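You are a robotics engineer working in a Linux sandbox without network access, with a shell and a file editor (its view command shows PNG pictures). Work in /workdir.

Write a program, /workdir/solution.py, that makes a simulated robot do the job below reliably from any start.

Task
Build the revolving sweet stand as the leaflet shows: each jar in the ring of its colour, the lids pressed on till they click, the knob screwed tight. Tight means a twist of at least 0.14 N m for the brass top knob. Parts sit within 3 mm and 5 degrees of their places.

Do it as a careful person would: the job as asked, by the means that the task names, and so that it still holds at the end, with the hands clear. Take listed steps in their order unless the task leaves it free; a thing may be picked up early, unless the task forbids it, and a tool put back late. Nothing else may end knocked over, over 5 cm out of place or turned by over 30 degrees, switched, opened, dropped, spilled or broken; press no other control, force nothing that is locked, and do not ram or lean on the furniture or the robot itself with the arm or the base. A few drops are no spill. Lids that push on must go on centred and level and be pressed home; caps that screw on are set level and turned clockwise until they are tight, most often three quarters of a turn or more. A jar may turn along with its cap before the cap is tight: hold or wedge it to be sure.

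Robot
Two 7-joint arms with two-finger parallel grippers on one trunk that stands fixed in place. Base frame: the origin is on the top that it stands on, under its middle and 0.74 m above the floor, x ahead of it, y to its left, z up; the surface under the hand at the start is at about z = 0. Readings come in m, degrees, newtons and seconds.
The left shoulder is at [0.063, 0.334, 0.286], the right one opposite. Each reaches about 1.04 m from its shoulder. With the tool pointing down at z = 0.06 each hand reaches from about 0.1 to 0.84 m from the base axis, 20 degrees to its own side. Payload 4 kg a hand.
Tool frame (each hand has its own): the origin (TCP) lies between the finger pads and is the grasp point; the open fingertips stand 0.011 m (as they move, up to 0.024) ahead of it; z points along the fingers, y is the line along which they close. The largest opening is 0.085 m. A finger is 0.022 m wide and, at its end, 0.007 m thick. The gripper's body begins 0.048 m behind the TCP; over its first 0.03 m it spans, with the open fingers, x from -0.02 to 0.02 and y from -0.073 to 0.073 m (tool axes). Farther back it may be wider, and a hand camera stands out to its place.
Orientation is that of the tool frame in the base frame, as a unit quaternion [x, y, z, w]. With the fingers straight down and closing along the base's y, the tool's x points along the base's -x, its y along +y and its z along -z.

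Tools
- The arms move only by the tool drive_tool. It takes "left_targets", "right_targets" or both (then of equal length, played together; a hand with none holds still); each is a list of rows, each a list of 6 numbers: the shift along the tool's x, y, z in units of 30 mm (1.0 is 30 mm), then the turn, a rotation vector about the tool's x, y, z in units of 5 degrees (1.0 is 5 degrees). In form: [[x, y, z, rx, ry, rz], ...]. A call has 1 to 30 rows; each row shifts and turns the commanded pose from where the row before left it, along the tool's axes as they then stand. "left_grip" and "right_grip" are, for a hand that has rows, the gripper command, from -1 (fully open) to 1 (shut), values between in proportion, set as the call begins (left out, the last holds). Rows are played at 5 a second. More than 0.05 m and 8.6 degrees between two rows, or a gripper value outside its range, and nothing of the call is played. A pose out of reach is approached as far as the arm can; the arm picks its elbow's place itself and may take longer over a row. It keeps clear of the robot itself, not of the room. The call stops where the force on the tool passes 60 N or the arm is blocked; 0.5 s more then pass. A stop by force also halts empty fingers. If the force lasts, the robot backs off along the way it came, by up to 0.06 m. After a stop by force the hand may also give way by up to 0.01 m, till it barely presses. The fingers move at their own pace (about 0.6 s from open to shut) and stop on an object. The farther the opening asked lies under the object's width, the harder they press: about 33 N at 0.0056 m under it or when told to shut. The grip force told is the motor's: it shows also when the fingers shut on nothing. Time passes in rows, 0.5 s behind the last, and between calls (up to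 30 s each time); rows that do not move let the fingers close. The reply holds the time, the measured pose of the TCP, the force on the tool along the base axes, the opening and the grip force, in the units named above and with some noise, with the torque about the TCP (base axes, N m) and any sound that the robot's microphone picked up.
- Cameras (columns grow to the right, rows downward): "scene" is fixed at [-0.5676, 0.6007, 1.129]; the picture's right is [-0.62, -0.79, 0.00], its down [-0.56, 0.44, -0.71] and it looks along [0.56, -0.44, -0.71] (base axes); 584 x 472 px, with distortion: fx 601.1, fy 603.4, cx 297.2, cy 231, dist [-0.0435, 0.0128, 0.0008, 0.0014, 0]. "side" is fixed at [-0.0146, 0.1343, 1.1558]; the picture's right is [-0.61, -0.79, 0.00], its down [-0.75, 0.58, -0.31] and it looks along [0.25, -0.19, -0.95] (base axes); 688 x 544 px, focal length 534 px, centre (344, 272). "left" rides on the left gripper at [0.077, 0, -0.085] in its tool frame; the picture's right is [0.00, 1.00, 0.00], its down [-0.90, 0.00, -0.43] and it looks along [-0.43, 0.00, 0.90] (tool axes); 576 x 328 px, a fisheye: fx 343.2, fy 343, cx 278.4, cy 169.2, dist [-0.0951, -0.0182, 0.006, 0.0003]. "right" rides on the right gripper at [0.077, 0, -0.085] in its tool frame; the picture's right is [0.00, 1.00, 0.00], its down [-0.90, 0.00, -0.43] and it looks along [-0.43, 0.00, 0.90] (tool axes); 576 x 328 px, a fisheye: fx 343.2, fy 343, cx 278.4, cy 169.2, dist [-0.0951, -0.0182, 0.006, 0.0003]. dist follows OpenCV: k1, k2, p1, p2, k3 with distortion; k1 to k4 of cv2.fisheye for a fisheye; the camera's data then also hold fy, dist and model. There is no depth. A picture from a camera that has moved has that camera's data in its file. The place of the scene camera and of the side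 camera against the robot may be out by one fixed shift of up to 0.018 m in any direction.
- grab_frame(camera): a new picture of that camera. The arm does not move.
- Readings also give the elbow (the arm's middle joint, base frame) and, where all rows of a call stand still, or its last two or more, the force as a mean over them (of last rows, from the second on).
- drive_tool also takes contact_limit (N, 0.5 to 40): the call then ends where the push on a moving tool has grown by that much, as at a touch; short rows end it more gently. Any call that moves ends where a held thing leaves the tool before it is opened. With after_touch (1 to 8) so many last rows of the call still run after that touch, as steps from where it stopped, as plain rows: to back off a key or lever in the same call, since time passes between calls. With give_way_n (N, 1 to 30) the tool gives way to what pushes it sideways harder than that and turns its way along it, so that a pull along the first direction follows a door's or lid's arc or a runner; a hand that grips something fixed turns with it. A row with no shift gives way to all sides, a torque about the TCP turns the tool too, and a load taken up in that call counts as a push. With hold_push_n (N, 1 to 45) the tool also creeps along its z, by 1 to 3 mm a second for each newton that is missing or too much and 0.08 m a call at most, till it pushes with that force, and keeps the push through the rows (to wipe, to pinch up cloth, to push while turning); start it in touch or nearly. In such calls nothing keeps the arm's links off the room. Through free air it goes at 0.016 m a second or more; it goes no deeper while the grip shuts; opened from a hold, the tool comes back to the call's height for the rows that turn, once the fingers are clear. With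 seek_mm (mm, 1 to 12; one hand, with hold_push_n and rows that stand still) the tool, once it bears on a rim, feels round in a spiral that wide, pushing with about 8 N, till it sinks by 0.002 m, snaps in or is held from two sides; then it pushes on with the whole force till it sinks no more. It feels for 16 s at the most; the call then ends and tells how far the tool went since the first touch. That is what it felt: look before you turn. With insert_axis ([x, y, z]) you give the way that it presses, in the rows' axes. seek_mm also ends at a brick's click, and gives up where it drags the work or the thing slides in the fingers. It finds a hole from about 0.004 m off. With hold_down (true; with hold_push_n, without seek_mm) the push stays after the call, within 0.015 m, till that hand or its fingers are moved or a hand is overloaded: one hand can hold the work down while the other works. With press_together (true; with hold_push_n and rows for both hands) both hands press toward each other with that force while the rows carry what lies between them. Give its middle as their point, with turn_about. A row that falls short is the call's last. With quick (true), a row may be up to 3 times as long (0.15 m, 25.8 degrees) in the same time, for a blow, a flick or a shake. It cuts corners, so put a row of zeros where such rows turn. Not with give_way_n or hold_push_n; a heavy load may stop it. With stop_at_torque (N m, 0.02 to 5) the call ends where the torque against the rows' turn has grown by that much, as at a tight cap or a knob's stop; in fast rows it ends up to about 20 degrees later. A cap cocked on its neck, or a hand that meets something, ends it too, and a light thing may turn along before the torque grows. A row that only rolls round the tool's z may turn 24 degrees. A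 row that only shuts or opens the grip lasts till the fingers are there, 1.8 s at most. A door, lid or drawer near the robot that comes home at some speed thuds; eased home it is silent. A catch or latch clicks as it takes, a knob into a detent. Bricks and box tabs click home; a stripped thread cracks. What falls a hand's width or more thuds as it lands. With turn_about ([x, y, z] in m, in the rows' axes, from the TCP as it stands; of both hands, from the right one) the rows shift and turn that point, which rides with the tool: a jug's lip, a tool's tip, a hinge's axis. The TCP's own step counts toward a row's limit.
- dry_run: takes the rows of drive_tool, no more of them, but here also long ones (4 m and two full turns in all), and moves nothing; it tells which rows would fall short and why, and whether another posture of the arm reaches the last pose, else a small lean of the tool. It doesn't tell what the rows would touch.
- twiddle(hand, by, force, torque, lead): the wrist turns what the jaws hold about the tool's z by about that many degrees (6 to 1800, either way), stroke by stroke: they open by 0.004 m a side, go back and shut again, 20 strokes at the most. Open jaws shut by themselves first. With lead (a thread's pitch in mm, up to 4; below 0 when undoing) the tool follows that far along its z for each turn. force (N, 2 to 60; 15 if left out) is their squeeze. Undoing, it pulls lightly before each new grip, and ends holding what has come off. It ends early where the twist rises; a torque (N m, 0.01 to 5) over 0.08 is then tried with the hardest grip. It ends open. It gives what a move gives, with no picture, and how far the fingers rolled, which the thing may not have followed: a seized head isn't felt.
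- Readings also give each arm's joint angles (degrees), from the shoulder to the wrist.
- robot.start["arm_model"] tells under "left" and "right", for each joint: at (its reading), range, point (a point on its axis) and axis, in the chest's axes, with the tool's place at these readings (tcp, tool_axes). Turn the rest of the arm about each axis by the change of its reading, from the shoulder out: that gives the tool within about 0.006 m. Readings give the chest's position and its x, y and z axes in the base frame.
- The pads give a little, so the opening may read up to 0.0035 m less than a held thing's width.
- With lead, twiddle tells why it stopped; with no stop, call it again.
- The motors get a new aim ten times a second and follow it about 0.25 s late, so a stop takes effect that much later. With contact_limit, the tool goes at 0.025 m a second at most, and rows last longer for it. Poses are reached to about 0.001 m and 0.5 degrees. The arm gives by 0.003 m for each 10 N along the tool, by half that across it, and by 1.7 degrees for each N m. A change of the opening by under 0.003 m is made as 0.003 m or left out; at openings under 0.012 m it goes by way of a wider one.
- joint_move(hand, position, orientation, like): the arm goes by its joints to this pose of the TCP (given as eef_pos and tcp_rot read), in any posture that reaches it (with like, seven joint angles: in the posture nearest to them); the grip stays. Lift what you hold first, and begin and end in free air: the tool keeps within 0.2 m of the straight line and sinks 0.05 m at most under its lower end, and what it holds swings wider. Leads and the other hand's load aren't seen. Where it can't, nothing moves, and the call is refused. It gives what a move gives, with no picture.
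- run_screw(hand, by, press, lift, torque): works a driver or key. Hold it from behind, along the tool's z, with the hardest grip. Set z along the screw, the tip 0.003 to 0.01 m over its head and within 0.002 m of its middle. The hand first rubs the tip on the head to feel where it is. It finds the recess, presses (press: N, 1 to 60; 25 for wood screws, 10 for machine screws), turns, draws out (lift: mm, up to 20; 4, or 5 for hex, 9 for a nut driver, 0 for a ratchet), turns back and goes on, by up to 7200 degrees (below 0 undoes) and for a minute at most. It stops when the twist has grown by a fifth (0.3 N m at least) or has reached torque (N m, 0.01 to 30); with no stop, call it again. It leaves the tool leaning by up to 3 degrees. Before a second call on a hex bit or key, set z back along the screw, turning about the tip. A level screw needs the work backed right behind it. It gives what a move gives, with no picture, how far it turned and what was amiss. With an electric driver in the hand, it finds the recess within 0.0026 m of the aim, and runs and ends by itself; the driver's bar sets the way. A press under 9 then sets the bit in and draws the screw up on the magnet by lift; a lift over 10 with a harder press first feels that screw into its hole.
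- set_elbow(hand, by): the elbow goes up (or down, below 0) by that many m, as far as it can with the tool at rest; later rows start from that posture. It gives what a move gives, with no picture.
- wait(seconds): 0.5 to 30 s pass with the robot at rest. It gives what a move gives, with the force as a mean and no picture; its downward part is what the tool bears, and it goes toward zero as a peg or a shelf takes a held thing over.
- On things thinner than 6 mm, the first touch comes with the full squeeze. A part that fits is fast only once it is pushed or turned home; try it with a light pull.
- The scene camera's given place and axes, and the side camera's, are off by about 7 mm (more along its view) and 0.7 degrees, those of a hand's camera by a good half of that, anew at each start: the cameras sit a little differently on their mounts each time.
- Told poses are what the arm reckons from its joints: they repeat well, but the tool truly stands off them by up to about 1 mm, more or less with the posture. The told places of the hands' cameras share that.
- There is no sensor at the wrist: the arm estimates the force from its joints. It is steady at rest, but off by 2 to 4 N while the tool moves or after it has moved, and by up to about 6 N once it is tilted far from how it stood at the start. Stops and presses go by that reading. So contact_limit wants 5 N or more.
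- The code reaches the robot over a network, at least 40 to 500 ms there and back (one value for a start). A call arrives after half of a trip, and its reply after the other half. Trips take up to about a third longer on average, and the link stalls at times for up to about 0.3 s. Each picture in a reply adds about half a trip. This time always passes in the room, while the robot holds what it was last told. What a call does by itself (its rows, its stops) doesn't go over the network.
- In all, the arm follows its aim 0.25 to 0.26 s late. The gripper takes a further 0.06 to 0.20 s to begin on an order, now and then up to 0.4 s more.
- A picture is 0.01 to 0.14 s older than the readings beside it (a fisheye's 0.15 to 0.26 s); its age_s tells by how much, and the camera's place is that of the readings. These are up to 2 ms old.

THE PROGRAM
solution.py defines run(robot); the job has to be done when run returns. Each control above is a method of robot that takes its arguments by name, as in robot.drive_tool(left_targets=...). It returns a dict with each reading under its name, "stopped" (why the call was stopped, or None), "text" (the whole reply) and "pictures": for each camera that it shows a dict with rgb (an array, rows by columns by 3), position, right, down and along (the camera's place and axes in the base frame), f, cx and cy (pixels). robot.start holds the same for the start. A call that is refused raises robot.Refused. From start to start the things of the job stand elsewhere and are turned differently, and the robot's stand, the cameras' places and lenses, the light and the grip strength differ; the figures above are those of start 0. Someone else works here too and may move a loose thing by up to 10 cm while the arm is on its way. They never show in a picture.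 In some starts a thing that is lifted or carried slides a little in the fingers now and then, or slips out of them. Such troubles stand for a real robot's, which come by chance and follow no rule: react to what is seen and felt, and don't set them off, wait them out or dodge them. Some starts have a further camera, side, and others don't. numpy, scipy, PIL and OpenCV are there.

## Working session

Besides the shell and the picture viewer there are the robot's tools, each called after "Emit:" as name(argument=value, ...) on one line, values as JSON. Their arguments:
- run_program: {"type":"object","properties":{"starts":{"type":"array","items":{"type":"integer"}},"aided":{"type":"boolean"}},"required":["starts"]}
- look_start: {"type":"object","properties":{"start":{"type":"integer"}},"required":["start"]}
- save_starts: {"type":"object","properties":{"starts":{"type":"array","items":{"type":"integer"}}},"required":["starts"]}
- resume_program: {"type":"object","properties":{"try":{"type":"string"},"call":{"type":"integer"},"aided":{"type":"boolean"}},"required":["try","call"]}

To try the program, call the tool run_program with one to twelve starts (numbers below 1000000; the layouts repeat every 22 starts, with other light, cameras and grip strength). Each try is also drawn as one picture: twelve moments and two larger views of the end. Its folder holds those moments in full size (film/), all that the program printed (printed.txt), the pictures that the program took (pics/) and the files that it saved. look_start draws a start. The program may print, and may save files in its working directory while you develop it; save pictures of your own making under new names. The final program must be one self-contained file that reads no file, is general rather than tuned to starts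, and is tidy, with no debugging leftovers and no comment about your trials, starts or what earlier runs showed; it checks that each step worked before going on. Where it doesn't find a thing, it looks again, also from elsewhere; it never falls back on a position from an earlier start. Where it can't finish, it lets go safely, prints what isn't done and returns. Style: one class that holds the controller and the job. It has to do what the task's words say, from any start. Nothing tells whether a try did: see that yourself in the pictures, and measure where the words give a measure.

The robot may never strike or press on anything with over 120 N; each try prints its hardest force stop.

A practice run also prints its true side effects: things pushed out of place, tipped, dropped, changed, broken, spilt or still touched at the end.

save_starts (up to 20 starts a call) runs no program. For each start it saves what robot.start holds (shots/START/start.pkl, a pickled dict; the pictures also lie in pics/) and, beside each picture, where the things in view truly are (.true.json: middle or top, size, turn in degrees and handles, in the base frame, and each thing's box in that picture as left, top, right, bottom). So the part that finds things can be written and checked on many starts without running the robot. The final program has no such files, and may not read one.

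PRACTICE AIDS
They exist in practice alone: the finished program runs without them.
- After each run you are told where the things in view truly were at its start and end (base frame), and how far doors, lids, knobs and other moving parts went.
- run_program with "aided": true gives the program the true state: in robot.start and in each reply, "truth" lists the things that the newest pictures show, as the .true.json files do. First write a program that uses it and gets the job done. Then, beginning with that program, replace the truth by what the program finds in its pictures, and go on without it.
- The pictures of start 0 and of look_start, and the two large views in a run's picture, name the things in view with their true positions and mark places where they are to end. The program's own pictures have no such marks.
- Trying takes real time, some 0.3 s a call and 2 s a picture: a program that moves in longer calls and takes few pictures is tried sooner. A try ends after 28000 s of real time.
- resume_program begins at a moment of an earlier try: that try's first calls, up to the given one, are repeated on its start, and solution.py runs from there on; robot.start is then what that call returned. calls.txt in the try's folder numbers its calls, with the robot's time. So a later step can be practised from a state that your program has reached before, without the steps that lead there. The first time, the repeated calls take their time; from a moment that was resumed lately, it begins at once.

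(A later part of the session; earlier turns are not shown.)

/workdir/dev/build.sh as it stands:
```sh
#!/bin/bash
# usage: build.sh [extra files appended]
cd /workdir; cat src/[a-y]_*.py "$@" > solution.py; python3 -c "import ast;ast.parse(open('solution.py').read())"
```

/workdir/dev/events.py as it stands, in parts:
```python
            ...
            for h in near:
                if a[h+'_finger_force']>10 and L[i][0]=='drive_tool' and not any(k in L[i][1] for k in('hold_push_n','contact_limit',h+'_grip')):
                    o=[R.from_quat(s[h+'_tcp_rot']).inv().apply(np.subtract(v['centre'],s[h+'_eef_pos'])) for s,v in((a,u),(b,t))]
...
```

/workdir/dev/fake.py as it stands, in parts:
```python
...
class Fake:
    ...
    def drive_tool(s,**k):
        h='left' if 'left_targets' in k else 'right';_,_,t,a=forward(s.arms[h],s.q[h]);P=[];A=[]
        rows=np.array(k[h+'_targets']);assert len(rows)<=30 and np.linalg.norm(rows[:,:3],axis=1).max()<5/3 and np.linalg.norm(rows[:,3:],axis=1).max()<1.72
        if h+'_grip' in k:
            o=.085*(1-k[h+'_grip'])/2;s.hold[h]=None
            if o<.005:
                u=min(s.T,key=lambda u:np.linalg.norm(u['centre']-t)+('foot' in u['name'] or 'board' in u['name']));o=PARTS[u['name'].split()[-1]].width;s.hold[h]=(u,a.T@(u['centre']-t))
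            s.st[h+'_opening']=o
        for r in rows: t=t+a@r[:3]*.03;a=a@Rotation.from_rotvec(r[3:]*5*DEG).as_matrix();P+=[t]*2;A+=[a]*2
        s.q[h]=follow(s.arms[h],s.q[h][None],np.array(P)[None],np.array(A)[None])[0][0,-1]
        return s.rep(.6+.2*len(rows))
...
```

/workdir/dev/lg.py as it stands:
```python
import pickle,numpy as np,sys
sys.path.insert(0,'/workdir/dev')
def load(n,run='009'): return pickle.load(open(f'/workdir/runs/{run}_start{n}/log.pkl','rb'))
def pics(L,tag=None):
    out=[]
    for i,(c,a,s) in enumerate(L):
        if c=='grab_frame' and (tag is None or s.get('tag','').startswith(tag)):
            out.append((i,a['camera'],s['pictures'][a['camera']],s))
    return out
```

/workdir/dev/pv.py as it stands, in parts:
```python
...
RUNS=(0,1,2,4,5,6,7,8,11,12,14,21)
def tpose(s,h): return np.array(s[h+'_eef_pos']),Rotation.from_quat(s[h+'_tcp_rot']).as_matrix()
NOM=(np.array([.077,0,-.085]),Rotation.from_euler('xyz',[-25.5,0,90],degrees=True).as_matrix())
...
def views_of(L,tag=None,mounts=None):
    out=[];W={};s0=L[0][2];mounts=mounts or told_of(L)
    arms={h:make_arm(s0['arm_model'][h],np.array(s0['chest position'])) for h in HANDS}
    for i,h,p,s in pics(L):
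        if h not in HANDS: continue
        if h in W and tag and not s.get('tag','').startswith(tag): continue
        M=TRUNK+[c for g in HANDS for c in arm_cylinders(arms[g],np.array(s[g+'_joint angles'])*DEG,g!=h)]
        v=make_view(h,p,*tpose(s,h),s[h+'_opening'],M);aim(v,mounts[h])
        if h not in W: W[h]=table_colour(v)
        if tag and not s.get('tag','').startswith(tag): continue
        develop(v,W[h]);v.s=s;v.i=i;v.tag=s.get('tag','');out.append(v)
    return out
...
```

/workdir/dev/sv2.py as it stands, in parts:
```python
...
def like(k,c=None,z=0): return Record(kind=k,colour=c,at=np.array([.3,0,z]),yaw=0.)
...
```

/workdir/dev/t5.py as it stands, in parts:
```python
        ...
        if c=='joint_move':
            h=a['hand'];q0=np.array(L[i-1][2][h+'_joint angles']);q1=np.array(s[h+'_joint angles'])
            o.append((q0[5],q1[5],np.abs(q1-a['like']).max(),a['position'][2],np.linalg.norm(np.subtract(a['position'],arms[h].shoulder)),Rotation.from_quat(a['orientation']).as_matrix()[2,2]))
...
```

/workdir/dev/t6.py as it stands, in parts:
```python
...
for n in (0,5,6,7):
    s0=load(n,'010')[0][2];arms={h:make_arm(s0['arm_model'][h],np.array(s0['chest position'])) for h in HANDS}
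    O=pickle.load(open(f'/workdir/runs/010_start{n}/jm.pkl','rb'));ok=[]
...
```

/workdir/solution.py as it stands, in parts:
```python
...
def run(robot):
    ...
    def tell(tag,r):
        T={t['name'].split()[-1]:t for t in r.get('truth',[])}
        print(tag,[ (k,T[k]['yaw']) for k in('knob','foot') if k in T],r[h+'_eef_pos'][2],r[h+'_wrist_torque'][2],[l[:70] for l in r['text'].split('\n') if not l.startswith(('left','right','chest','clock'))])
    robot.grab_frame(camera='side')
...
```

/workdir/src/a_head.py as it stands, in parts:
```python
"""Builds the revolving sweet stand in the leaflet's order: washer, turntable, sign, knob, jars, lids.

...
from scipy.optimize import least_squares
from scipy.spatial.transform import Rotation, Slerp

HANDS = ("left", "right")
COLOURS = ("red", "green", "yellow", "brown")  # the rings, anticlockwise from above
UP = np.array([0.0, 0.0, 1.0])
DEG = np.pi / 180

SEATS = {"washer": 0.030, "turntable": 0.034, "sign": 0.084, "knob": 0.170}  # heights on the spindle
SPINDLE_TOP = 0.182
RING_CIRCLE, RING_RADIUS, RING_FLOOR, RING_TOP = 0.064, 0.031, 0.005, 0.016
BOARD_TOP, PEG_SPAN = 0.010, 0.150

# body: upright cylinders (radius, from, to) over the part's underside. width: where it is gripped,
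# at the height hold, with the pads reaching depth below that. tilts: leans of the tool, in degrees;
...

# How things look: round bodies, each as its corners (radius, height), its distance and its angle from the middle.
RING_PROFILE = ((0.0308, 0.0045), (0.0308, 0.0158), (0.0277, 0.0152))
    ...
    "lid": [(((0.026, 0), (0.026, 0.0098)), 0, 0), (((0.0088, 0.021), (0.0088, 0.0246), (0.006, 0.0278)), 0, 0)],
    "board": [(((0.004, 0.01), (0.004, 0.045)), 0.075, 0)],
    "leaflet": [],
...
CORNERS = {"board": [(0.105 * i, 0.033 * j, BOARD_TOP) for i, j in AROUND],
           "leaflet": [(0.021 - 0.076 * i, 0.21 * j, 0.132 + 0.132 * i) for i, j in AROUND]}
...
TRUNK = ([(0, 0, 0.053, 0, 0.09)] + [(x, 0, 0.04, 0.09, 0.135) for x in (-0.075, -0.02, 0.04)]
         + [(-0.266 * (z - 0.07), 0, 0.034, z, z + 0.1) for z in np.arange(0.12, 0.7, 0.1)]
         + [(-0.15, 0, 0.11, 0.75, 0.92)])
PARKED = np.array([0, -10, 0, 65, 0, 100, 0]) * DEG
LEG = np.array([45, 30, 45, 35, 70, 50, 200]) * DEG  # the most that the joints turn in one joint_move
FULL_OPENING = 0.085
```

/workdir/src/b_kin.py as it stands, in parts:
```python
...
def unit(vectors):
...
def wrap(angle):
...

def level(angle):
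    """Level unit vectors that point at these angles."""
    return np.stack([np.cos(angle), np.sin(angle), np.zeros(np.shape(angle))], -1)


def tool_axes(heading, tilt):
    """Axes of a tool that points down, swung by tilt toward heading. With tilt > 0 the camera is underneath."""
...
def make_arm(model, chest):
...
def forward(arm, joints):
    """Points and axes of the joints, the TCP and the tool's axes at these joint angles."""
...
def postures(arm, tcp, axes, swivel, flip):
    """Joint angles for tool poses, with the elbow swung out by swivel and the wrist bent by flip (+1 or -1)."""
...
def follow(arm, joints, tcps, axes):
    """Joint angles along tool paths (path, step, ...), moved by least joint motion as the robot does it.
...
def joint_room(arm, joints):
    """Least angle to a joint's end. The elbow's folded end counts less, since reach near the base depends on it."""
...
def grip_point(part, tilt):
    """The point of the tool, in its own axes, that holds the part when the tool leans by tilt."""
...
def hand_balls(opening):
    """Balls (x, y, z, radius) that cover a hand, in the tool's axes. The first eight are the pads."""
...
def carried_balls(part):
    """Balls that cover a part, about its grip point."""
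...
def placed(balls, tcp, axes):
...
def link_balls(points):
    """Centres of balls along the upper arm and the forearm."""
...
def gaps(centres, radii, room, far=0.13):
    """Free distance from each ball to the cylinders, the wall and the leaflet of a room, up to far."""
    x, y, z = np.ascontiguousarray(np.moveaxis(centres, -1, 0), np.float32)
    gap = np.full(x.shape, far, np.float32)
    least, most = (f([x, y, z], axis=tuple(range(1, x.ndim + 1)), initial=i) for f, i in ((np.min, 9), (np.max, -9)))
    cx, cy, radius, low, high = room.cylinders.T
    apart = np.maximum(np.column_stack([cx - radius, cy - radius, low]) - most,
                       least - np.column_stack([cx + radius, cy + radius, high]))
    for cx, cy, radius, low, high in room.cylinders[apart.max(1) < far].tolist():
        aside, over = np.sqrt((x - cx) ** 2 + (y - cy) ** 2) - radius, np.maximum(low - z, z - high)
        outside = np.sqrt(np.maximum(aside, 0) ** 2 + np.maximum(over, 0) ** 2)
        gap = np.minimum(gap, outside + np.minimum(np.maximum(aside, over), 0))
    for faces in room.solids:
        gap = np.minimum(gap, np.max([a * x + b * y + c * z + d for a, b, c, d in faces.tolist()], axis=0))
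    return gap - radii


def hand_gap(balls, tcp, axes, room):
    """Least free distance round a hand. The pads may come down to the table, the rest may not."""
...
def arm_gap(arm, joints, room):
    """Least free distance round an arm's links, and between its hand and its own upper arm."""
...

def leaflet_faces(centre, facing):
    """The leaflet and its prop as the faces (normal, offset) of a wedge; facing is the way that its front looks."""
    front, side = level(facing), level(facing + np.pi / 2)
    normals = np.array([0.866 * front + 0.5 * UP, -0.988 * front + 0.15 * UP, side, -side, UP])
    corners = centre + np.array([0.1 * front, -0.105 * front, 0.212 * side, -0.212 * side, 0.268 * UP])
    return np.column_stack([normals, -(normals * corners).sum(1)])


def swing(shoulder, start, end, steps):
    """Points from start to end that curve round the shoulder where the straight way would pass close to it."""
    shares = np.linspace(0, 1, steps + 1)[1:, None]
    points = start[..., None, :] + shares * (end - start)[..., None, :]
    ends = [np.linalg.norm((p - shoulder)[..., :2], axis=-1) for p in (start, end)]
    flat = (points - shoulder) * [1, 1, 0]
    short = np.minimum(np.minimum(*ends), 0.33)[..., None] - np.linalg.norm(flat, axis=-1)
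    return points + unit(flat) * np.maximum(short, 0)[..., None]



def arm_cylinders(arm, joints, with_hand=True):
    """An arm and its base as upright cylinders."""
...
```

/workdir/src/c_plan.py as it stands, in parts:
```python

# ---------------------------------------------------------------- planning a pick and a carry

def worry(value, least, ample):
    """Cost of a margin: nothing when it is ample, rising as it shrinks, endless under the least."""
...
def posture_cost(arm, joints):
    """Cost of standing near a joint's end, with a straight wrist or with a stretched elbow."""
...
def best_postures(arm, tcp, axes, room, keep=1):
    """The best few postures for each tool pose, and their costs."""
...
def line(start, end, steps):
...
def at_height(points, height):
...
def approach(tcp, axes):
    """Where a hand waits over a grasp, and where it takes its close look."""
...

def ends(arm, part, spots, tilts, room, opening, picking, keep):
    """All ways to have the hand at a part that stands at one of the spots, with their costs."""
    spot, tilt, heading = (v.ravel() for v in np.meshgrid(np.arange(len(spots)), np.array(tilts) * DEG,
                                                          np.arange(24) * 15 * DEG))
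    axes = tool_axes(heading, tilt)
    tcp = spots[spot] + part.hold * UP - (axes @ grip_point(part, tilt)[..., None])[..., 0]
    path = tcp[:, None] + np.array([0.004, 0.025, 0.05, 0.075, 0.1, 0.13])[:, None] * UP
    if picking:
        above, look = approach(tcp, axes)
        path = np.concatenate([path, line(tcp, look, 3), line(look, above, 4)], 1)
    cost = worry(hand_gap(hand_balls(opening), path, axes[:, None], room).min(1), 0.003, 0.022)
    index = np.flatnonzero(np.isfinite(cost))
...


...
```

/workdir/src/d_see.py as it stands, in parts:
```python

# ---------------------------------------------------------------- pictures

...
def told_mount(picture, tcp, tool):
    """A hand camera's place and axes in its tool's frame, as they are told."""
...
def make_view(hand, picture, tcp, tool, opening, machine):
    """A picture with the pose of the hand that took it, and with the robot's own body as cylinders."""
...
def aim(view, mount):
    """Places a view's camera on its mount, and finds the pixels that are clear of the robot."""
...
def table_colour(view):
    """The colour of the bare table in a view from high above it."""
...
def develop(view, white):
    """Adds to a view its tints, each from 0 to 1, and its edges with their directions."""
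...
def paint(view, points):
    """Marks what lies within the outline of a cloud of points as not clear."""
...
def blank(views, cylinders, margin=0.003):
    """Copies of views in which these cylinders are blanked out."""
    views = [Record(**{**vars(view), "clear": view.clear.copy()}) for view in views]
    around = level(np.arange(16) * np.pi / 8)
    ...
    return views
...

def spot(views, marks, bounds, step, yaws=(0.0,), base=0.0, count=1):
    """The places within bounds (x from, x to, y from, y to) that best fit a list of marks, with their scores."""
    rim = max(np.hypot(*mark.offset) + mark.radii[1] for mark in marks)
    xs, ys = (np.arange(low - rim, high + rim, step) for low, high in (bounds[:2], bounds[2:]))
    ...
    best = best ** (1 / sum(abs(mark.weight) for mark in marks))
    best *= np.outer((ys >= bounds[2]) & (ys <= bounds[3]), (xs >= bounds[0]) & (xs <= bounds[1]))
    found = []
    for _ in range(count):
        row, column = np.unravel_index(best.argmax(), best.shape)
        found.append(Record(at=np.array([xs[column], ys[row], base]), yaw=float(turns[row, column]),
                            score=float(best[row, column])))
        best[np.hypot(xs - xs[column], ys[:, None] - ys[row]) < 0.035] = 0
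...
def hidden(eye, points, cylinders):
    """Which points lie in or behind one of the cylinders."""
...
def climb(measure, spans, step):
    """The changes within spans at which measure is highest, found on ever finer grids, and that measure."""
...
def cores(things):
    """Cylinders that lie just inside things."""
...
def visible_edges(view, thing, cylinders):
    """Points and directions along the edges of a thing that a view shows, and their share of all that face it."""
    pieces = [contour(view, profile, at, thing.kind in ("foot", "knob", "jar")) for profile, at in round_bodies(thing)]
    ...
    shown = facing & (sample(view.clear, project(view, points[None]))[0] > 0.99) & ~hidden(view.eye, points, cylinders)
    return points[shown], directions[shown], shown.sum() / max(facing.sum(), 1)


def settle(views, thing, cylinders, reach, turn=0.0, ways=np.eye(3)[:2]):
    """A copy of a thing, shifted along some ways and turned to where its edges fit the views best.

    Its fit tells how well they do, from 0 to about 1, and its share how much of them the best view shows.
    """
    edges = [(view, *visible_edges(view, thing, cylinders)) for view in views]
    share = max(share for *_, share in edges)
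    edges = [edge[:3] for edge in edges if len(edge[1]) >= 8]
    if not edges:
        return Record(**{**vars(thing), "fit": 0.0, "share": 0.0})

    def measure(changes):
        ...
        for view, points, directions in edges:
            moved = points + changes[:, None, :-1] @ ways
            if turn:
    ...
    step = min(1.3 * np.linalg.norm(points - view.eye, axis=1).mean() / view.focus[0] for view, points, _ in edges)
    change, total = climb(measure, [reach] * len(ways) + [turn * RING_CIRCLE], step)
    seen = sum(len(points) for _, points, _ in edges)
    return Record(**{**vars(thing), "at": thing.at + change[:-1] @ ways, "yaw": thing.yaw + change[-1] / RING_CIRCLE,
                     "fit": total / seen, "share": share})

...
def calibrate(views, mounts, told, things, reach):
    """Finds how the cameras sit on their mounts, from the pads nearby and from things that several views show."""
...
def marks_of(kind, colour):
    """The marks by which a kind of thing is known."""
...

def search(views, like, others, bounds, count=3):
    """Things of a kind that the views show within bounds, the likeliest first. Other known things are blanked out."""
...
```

View /workdir/v/lidviews.png

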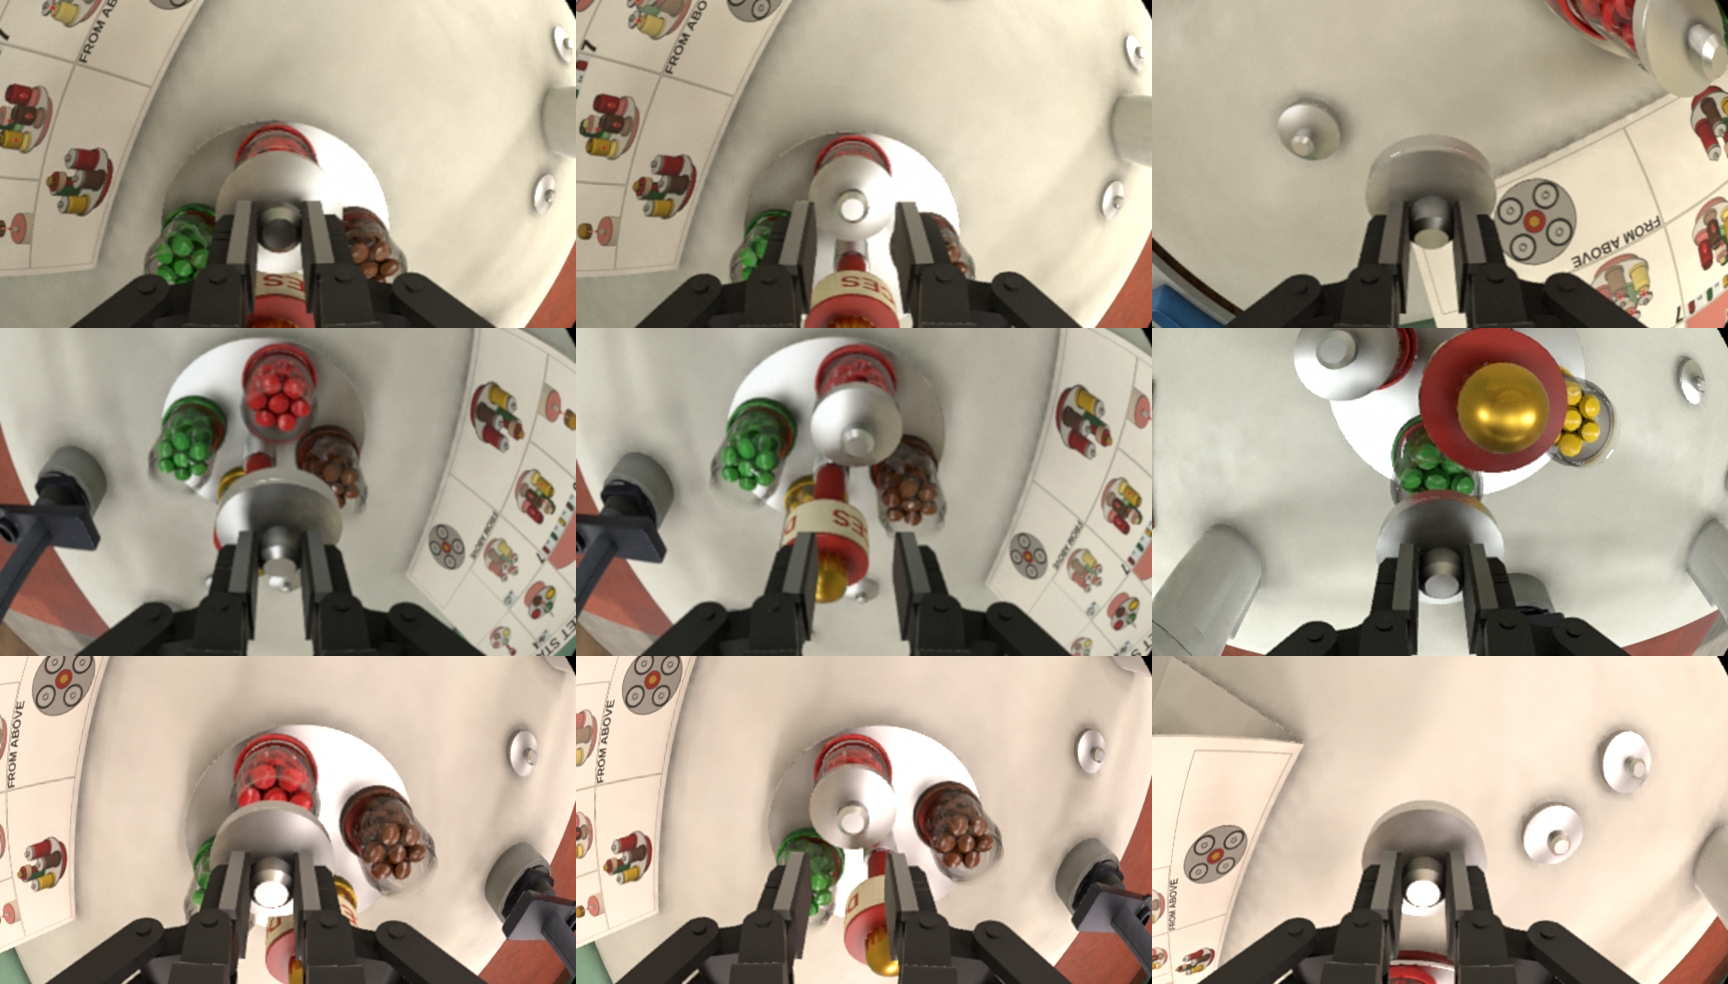

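```bash
cd /workdir; cp -r src /tmp/src_old; python3 - <<'E'
import re
def sub(f,a,b):
    s=open(f).read();assert s.count(a)==1,(f,a,s.count(a));open(f,'w').write(s.replace(a,b))
A='src/a_head.py'
sub(A,'''SEATS = {"washer": 0.030, "turntable": 0.034, "sign": 0.084, "knob": 0.170}  # heights on the spindle
SPINDLE_TOP = 0.182
RING_CIRCLE, RING_RADIUS, RING_FLOOR, RING_TOP = 0.064, 0.031, 0.005, 0.016
BOARD_TOP, PEG_SPAN = 0.010, 0.150
''','''SPINDLE_TOP, RING_CIRCLE = 0.182, 0.064
BOARD_TOP, PEG_ASIDE, PEG_SEAT = 0.010, 0.075, 0.018  # the board with the peg on which the washer comes
KNOB_PITCH, KNOB_TORQUE = 1.25, 0.26  # mm and N m
''')
s=open(A).read()
i,j=s.index('# body: upright'),s.index('# How things look')
s=s[:i]+'''# body: upright cylinders (radius, from, to) over a part's underside. width: where it is gripped, at the height hold,
# with the pads reaching depth below that. seat: the underside's height when it is put on the stand, give or take slack.
# lifts: the heights to carry it at. tilts: leans of the tool in degrees; the washer and the turntable need one at which
# the spindle passes beside the hand.
TILTS = (0, 15, -15, 30, -30, 45, -45, -58)
PARTS = {
    "foot": Record(body=[(0.075, 0, 0.012), (0.05, 0, 0.024), (0.025, 0, 0.030), (0.005, 0, SPINDLE_TOP)]),
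    "washer": Record(body=[(0.016, 0, 0.004)], width=0.031, hold=0.002, depth=0.0075,
                     seat=0.030, slack=0.016, lifts=(0.205,), tilts=(40, -52)),
    "turntable": Record(body=[(0.098, 0, 0.016), (0.014, 0, 0.050)], width=0.028, hold=0.038, depth=0.018,
                        seat=0.034, slack=0.016, lifts=(0.21,), tilts=(40, -52)),
    "sign": Record(body=[(0.011, 0, 0.056), (0.027, 0.056, 0.085)], width=0.053, hold=0.072, depth=0.016,
                   seat=0.084, slack=0.016, lifts=(0.21,), tilts=TILTS),
    "knob": Record(body=[(0.014, 0, 0.022)], width=0.028, hold=0.010, depth=0.007,
                   seat=0.1775, slack=0.003, lifts=(0.205,), tilts=(0,)),
    "jar": Record(body=[(0.027, 0, 0.068), (0.023, 0, 0.082)], width=0.053, hold=0.055, depth=0.018,
                  seat=0.039, slack=0.005, lifts=(0.14, 0.215), tilts=TILTS),
    "lid": Record(body=[(0.026, 0, 0.011), (0.009, 0, 0.028)], width=0.017, hold=0.022, depth=0.007,
                  seat=0.114, slack=0.003, lifts=(0.165, 0.215), tilts=(0, 15, -15)),
}

'''+s[j:]
s=s.replace('''"board": [(((0.004, 0.01), (0.004, 0.045)), 0.075, 0)],''','''"board": [(((0.004, BOARD_TOP), (0.004, 0.045)), PEG_ASIDE, 0)],''')
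s=s.replace('''LEG = np.array([45, 30, 45, 35, 70, 50, 200]) * DEG  # the most that the joints turn in one joint_move
FULL_OPENING = 0.085
''','''SURVEY = np.array([[10, 0, 0, 70, 0, 105, 90], [10, 15, 0, 55, 0, 80, 0], [25, 0, 0, 65, 0, 105, 0],
                   [10, 0, 0, 70, 0, 105, -90]]) * DEG
TABLE = (-0.12, 1.05, -0.72, 0.72)  # bounds of the search: x from, x to, y from, y to
FULL_OPENING = 0.085
''')
open(A,'w').write(s)

B='src/b_kin.py'
sub(B,'''def leaflet_faces(centre, facing):
    """The leaflet and its prop as the faces (normal, offset) of a wedge; facing is the way that its front looks."""
    front, side = level(facing), level(facing + np.pi / 2)
    normals = np.array([0.866 * front + 0.5 * UP, -0.988 * front + 0.15 * UP, side, -side, UP])
    corners = centre + np.array([0.1 * front, -0.105 * front, 0.212 * side, -0.212 * side, 0.268 * UP])
    return np.column_stack([normals, -(normals * corners).sum(1)])
''','''def faces_of(thing):
    """The faces (normal, offset) of the board, or of the wedge that the leaflet and its prop fill."""
    front, side = level(thing.yaw), level(thing.yaw + np.pi / 2)
    if thing.kind == "board":
        normals = np.array([front, side, -front, -side, UP])
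        points = normals * np.array([0.105, 0.033, 0.105, 0.033, BOARD_TOP])[:, None]
    else:
        normals = np.array([0.866 * front + 0.5 * UP, side, -0.988 * front + 0.15 * UP, -side, UP])
        points = np.array([0.1 * front, 0.212 * side, -0.105 * front, -0.212 * side, 0.268 * UP])
    return np.column_stack([normals, -(normals * (thing.at + points)).sum(1)])


def cylinders_of(thing):
    """A thing as upright cylinders (x, y, radius, from, to); of the board, its pegs."""
    if thing.kind == "board":
        return [(*(thing.at + aside * level(thing.yaw))[:2], 0.006, 0, top)
                for aside, top in ((PEG_ASIDE, 0.046), (-PEG_ASIDE, PEG_SEAT))]
    body = PARTS[thing.kind].body if thing.kind in PARTS else []
    return [(*thing.at[:2], radius, thing.at[2] + low, thing.at[2] + high) for radius, low, high in body]
''')
sub(B,'''"""Free distance from each ball to the cylinders, the wall and the leaflet of a room, up to far."""''','''"""Free distance from each ball to the cylinders and the flat-faced solids of a room, up to far."""''')
sub(B,'''np.maximum(short, 0)[..., None]



def arm''','''np.maximum(short, 0)[..., None]


def arm''')
sub(B,'''def level(angle):''','''def altered(record, **changes):
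    return Record(**{**vars(record), **changes})


def level(angle):''')

C='src/c_plan.py'
s=open(C).read()
i=s.index('def ends(')
s=s[:i]+'''def grasp_offset(part, heading, tilt):
    """From a part's underside to the TCP of the hand that holds it."""
    return part.hold * UP - (tool_axes(heading, tilt) @ grip_point(part, tilt)[..., None])[..., 0]


def jaw_opening(part, picking):
    return min(part.width + (0.022 if picking else 0.012), FULL_OPENING)


def grasp_gap(part, tcp, axes, room, picking):
    """Least free distance round an open hand on its way to or from a part."""
    path = tcp[..., None, :] + np.array([0.004, 0.025, 0.05, 0.075, 0.1, 0.13])[:, None] * UP
    if picking:
        above, look = approach(tcp, axes)
        path = np.concatenate([path, line(tcp, look, 3), line(look, above, 4)], -2)
    return hand_gap(hand_balls(jaw_opening(part, picking)), path, axes[..., None, :, :], room).min(-1)


def ends(arm, part, spots, tilts, room, picking):
    """All ways to have the hand at a part that stands at one of the spots, with their costs."""
    spot, tilt, heading = (v.ravel() for v in np.meshgrid(np.arange(len(spots)), np.array(tilts) * DEG,
                                                          np.arange(24) * 15 * DEG))
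    tcp, axes, keep = spots[spot] + grasp_offset(part, heading, tilt), tool_axes(heading, tilt), 1 + picking
    cost = worry(grasp_gap(part, tcp, axes, room, picking), 0.003, 0.022) + 0.5 * np.abs(tilt)
    index = np.flatnonzero(np.isfinite(cost))
    joints, strain = best_postures(arm, tcp[index], axes[index], room, keep)
    index, cost = np.repeat(index, keep), (cost[index, None] + strain).ravel()
    fine = np.isfinite(cost)
    index = index[fine]
    return Record(spot=spot[index], tilt=tilt[index], heading=heading[index], tcp=tcp[index], cost=cost[fine],
                  joints=joints.reshape(-1, 7)[fine])


def carry_path(arm, start, end, height, heading, turn, tilt):
    """TCPs and axes of carries: up to the height, round by turn, and down. Step 4 is the top, step 20 the hover."""
    top, hover = at_height(start, np.maximum(height, start[..., 2])), at_height(end, height)
    tcps = np.concatenate([line(start, top, 5), swing(arm.shoulder, top, hover, 16), line(hover, end, 4)], -2)
    shares = np.concatenate([np.zeros(5), np.linspace(0, 1, 17)[1:], np.ones(4)])
    return tcps, tool_axes(heading[..., None] + turn[..., None] * shares, tilt[..., None])


def route_cost(arm, joints, tcps, axes):
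    """Cost of the arm's postures along tool paths that begin at these joint angles, and the postures."""
    route, miss = follow(arm, joints, tcps, axes)
    jump = np.abs(np.diff(route, axis=1)).max((1, 2))
    cost = (worry(joint_room(arm, route).min(1), 4 * DEG, 25 * DEG) + worry(50 * DEG - jump, 0, 30 * DEG)
            + posture_cost(arm, route[:, -1]))
    return np.where(miss > 0.002, np.inf, cost), route


def plan_carries(arm, part, starts, finishes, lifts, room, most=12):
    """Carries from one of the starts to one of the finishes at the same tilt."""
    first, last = np.nonzero(np.abs(starts.tilt[:, None] - finishes.tilt) < 1e-3)
    pair, lift, round_about = (v.ravel() for v in np.meshgrid(np.arange(len(first)), lifts, (False, True)))
    first, last = first[pair], last[pair]
    bearings = [np.arctan2(*(p - arm.shoulder)[:, 1::-1].T) for p in (starts.tcp[first], finishes.tcp[last])]
    sweep = wrap(bearings[1] - bearings[0])
    twist = wrap(finishes.heading[last] - starts.heading[first] - sweep)
    twist -= round_about * np.sign(twist) * 2 * np.pi
    cost = starts.cost[first] + finishes.cost[last] + 0.2 * np.abs(twist) + 4 * (lift - min(lifts))
    chance = np.random.default_rng(0).exponential(size=len(cost))
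    index = np.argsort(np.log(chance) + 2.5 * cost)[:25 * most]  # the cheap ones, with some variety
    if not len(index):
        return []
    first, last, turn = first[index], last[index], (twist + sweep)[index]
    start, end, tilt, heading = starts.tcp[first], finishes.tcp[last], starts.tilt[first], starts.heading[first]
    height = np.maximum(lift[index] + grasp_offset(part, heading, tilt)[:, 2], end[:, 2] + 0.01)
    tcps, axes = carry_path(arm, start, end, height, heading, turn, tilt)
    strain, route = route_cost(arm, starts.joints[first], tcps, axes)
    cost, plans, load = cost[index] + strain, [], carried_balls(part)
    for i in np.argsort(cost):
        if not np.isfinite(cost[i]) or len(plans) >= most:
            break
        centres = (tcps[i] + axes[i] @ grip_point(part, tilt[i]))[4:21, None] + load[:, :3]
        gap = min(hand_gap(hand_balls(part.width), tcps[i, 2:22], axes[i, 2:22], room).min(),
                  gaps(centres, load[:, 3], room).min() + 0.008, arm_gap(arm, route[i], room).min() - 0.004)
        if gap > 0.004:
            plans.append(Record(cost=cost[i] + worry(gap, 0, 0.02), source=starts.spot[first[i]], start=start[i],
                                joints=starts.joints[first[i]], tilt=tilt[i], heading=heading[i], turn=turn[i],
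                                tcps=tcps[i], axes=axes[i], spot=finishes.spot[last[i]], finishes=finishes, lifts=lifts))
    return plans


def steady(arm, joints, tcps):
    """The postures along a path on which the tool keeps the axes that it has at these joint angles."""
    axes = np.broadcast_to(forward(arm, joints)[3], (1, len(tcps), 3, 3))
    return follow(arm, joints[None], tcps[None], axes)[0][0]


def posture_gap(arm, joints, room):
    """Least free distance round a whole arm with an open, empty hand."""
    _, _, tcp, axes = forward(arm, joints)
    return np.minimum(np.minimum(hand_gap(hand_balls(FULL_OPENING), tcp, axes, room), tcp[..., 2] - 0.06),
                      arm_gap(arm, joints, room) + 0.015)


def stations(arm, joints):
    """Postures over a posture: drawn in toward the parked one, or with the tool lifted straight up."""
    tcp = forward(arm, joints)[2]
    drawn_in = joints + np.array([0, 0.3, 0.6, 1])[:, None] * (PARKED - joints) * [0, 1, 1, 1, 1, 1, 0]
    return np.vstack([drawn_in, steady(arm, joints, line(tcp, tcp + 0.24 * UP, 6))[1::2]])


def plain_ways(arm, ways):
    """Which ways joint_move takes straight: the tool points down at each stop, and neither strays nor sinks between."""
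    _, _, stops, axes = forward(arm, ways)
    tcps, begins, chords = forward(arm, line(ways[:, :-1], ways[:, 1:], 8))[2], stops[:, :-1], np.diff(stops, axis=1)
    strays = np.linalg.norm(np.cross(tcps - begins[:, :, None], unit(chords)[:, :, None]), axis=-1).max((1, 2))
    sinks = (np.minimum(begins, stops[:, 1:])[..., 2] - tcps[..., 2].min(2)).max(1)
    given = (ways[:, 1:3] == ways[:, ::3]).all(2)
    sound = (axes[..., 2, 2] < -0.25) & (joint_room(arm, ways) > 6 * DEG) & (np.abs(ways[..., 5]) > 15 * DEG)
    return (strays < 0.18) & (sinks < 0.04) & (sound[:, 1:3] | given).all(1)


def plan_transits(arm, start, goal, room, random):
    """Ways of three joint moves from one posture to another, the safest first."""
    pairs = np.array(list(itertools.product(stations(arm, start), stations(arm, goal))))
    others = random.choice(pairs, 400)
    others += random.uniform(0, 0.4, (400, 2, 1)) * (others[:, ::-1] - others)
    others += random.normal(size=others.shape) * random.uniform(0, 25 * DEG, (400, 1, 1))
    ways = np.array([[start, *pair, goal] for pair in np.vstack([pairs, others])])
    ways = ways[plain_ways(arm, ways)]
    legs = np.abs(np.diff(ways, axis=1)).max(2)
    ample, found = min(posture_gap(arm, np.array([start, goal]), room).min(), 0.05), []
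    for way in ways[np.argsort((legs + 0.3 * (legs > 0)).sum(1))]:
        route = np.concatenate([line(a, b, 1 + int(np.abs(b - a).max() / (4 * DEG))) for a, b in zip(way, way[1:])])
        away = np.minimum(np.abs(route - start).max(1), np.abs(route - goal).max(1))
        short = (np.minimum(ample - 0.003 + 0.06 * away, 0.045) - posture_gap(arm, route, room)).max()
        if short < 0.025 and ample - short > 0.004:
            found.append((max(short, 0), way))
        if sum(short == 0 for short, _ in found) >= 4:
            break
    return [way for _, way in sorted(found, key=lambda pair: pair[0])]


def viewpoints(arm, mount, point, distance, room):
    """Postures in which a hand's camera has a clear view down on a point, with their costs and the camera's places."""
    tilt, heading = (v.ravel() for v in np.meshgrid(np.array([-50, -30, -10, 10, 25]) * DEG, np.arange(12) * 30 * DEG))
    axes = tool_axes(heading, tilt)
    eyes = point - distance * axes @ mount[1][:, 2]
    joints, cost = (v[:, 0] for v in best_postures(arm, eyes - axes @ mount[0], axes, room))
    posts = room.cylinders[room.cylinders[:, 4] > 0.25]
    blocked = [hidden(eye, point + 0.05 * level(np.arange(4) * np.pi / 2), posts).mean() for eye in eyes]
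    cost = cost + worry(posture_gap(arm, joints, room), 0.025, 0.06) + 2 * np.abs(tilt + 0.2) + 8 * np.array(blocked)
    return [view for view in zip(cost, joints, eyes) if np.isfinite(view[0])]
'''
s=s.replace('''

# ---------------------------------------------------------------- planning a pick and a carry''','''

# ---------------------------------------------------------------- planning moves''').lstrip('\n')
open(C,'w').write('\n\n'+s)

D='src/d_see.py'
sub(D,'''    views = [Record(**{**vars(view), "clear": view.clear.copy()}) for view in views]''','''    views = [altered(view, clear=view.clear.copy()) for view in views]''')
sub(D,'''def spot(views, marks, bounds, step, yaws=(0.0,), base=0.0, count=1):
    """The places within bounds (x from, x to, y from, y to) that best fit a list of marks, with their scores."""
    rim''','''def vacant(xs, ys, like, room):
    """The places of a top view where a room has space for a thing to stand."""
    x, y = np.meshgrid(xs, ys)
    free = gaps(np.dstack([x, y, np.full(x.shape, like.at[2] + 0.003)]), 0, room) > 0
    radius = PARTS[like.kind].body[0][0] if like.kind in PARTS else 0
    return ndimage.distance_transform_edt(np.pad(free, 1))[1:-1, 1:-1] * (xs[1] - xs[0]) > max(radius - 0.005, 0)


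def spot(views, like, room, bounds, step, yaws, count):
    """Copies of a thing at the vacant places within bounds that best fit its marks, with their scores."""
    marks, base = marks_of(like.kind, like.colour), like.at[2]
    rim''')
sub(D,'''(xs >= bounds[0]) & (xs <= bounds[1]))
''','''(xs >= bounds[0]) & (xs <= bounds[1])) * vacant(xs, ys, like, room)
''')
sub(D,'''found.append(Record(at=np.array([xs[column], ys[row], base]), yaw=float(turns[row, column]),
                            score=''','''found.append(altered(like, at=np.array([xs[column], ys[row], base]), yaw=float(turns[row, column]),
                             score=''')
sub(D,'''    """Points and directions along the edges of a thing that a view shows, and their share of all that face it."""''','''    """Points and directions along the edges of a thing that a view shows, and how many points face it in all."""''')
sub(D,'''shown.sum() / max(facing.sum(), 1)''','''facing.sum()''')
sub(D,'''def settle(views, thing, cylinders, reach, turn=0.0, ways=np.eye(3)[:2]):
    """A copy of a thing, shifted along some ways and turned to where its edges fit the views best.

    Its fit tells how well they do, from 0 to about 1, and its share how much of them the best view shows.
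    """
    edges = [(view, *visible_edges(view, thing, cylinders)) for view in views]
    share = max(share for *_, share in edges)
    edges = [edge[:3] for edge in edges if len(edge[1]) >= 8]
    if not edges:
        return Record(**{**vars(thing), "fit": 0.0, "share": 0.0})
''','''def settle(views, thing, cylinders, reach, turn=0.0, riders=()):
    """A copy of a thing, shifted and turned to where its edges and those of its riders fit the views best.

    Its fit tells how well they do, from 0 to about 1, and its share how much of them the best view shows.
    """
    edges, share = [], 0.0
    for view in views:
        points, directions, counts = zip(*(visible_edges(view, piece, cylinders) for piece in (thing, *riders)))
        if (count := sum(map(len, points))) >= 8:
            edges.append((view, np.vstack(points), np.vstack(directions)))
            share = max(share, count / sum(counts))
    if not edges:
        return altered(thing, fit=0.0, share=0.0)
''')
sub(D,'''changes[:, None, :-1] @ ways''','''changes[:, None] * [1, 1, 0]''')
sub(D,'''climb(measure, [reach] * len(ways) + [turn * RING_CIRCLE], step)
    seen = sum(len(points) for _, points, _ in edges)
    return Record(**{**vars(thing), "at": thing.at + change[:-1] @ ways, "yaw": thing.yaw + change[-1] / RING_CIRCLE,
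                     "fit": total / seen, "share": share})''','''climb(measure, (reach, reach, turn * RING_CIRCLE), step)
    return altered(thing, at=thing.at + change * [1, 1, 0], yaw=thing.yaw + change[2] / RING_CIRCLE,
                   fit=total / sum(len(points) for _, points, _ in edges), share=share)''')
s=open(D).read();i=s.index('def search(')
s=s[:i]+'''def merit(found):
    return found.score + found.fit


def around(point, reach):
    return point[0] - reach, point[0] + reach, point[1] - reach, point[1] + reach


def search(views, like, others, room, bounds):
    """Things like this one, standing as high, that the views show within bounds. Other known things are blanked out."""
    middle = np.array([np.mean(bounds[:2]), np.mean(bounds[2:]), 0])
    near = bounds[1] - bounds[0] < 0.3 and min(np.linalg.norm(view.eye - middle) for view in views) < 0.5
    yaws = np.arange(0, 2 * np.pi, 3 * DEG) if like.kind in ("turntable", "board", "leaflet") else (0.0,)
    others = cores(other for other in others if other.kind != "board")
    places = spot(blank(views, others, 0.004), like, room, bounds, 0.002 if near else 0.004, yaws, 3 if near else 6)
    return [settle(views, place, others, 0.006, 4 * DEG * (len(yaws) > 1)) for place in places if place.score > 0.4]
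'''
open(D,'w').write(s)
E
cat > src/m_class.py <<'E'


# ---------------------------------------------------------------- the controller and the job

class SweetStand:
    """Finds the parts with the hand cameras and builds the stand, one part at a time."""

    def __init__(self, robot):
        self.robot, self.state = robot, dict(robot.start)
        chest = np.array(robot.start["chest position"])
        self.arms = {hand: make_arm(robot.start["arm_model"][hand], chest) for hand in HANDS}
        self.aims = {hand: self.pose(hand) for hand in HANDS}
        self.told = {hand: told_mount(robot.start["pictures"][hand], *self.pose(hand)) for hand in HANDS}
        self.mounts, self.whites = dict(self.told), {}
        self.things, self.walls, self.stand_views = [], [], []
        self.random, self.clicked = np.random.default_rng(0), False

    # ------------------------------------------------------------ what is known

    def every(self, kind, fitted=None):
        return [thing for thing in self.things if thing.kind == kind and fitted in (None, thing.fitted)]

    def the(self, kind):
        return next(iter(self.every(kind)), None)

    def besides(self, *things):
        return [other for other in self.things if all(other is not thing for thing in things)]

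    def loose(self):
        return [thing for thing in self.things if thing.kind in PARTS and not thing.fitted]

    def room(self, things, hand=None, parked=True):
        """The robot's trunk, the wall and these things; for a hand, also the other arm."""
        cylinders = TRUNK + [(*arm.shoulder[:2], 0.05, 0, 0.33) for arm in self.arms.values()]
        cylinders += [cylinder for thing in things for cylinder in cylinders_of(thing)]
        if hand:
            other = HANDS[hand == "left"]
            cylinders += arm_cylinders(self.arms[other], PARKED if parked else self.joints(other))
        return Record(cylinders=np.array(cylinders),
                      solids=self.walls + [faces_of(thing) for thing in things if thing.kind in CORNERS])

    def off_board(self, point):
        """How far a point lies outside the board's nearest side, and the angle at which that side faces."""
        if not (board := self.the("board")):
            return np.inf, 0.0
        distances = faces_of(board)[:4] @ np.append(point, 1)
        return distances.max(), board.yaw + distances.argmax() * np.pi / 2

    def askew(self, thing):
        """Whether a thing may be leaning on the board's edge."""
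        return thing.kind in ("knob", "lid") and thing.at[2] > 0 and self.off_board(thing.at)[0] > -0.003

    def goal(self, thing, colour=None):
        """Where a thing's underside belongs on the stand: on the spindle, or in the ring of this colour."""
        goal = at_height(self.the("foot").at, PARTS[thing.kind].seat)
        if colour:
            goal += RING_CIRCLE * level(self.the("turntable").yaw + COLOURS.index(colour) * np.pi / 2)
        return goal

    # ------------------------------------------------------------ moving

    def call(self, control, **arguments):
        reply = getattr(self.robot, control)(**arguments)
        self.state.update(reply)
        self.clicked |= any(sound in str(reply.get("heard")) for sound in ("snap", "click"))
        return reply

    def pose(self, hand):
        return np.array(self.state[hand + "_eef_pos"]), Rotation.from_quat(self.state[hand + "_tcp_rot"]).as_matrix()

    def joints(self, hand):
        return np.array(self.state[hand + "_joint angles"]) * DEG

    def play(self, hand, rows, **options):
        """Plays rows and keeps track of the commanded pose, which the readings follow only within a millimetre."""
        tcp, tool = self.aims[hand]
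        for row in rows:
            tcp, tool = tcp + tool @ row[:3] * 0.03, tool @ Rotation.from_rotvec(row[3:] * 5 * DEG).as_matrix()
        stopped = self.call("drive_tool", **{hand + "_targets": rows.tolist()}, **options)["stopped"]
        here, axes = self.pose(hand)
        share = 1 if stopped or "hold_push_n" in options or np.linalg.norm(here - tcp) > 0.003 else 0.35
        lag = Rotation.from_matrix(tool.T @ axes).as_rotvec()
        self.aims[hand] = tcp + share * (here - tcp), tool @ Rotation.from_rotvec(share * lag).as_matrix()
        return stopped

    def drive(self, hand, tcps, axes=None, speed=0.22, **options):
        """Moves the tool through poses, starting and ending gently. Gives the reason if the move was stopped."""
        tcp, tool = self.aims[hand]
        tcps = np.vstack([tcp, tcps])
        axes = np.broadcast_to(tool if axes is None else axes, (len(tcps) - 1, 3, 3))
        turns = Rotation.from_matrix(np.concatenate([tool[None], axes]))
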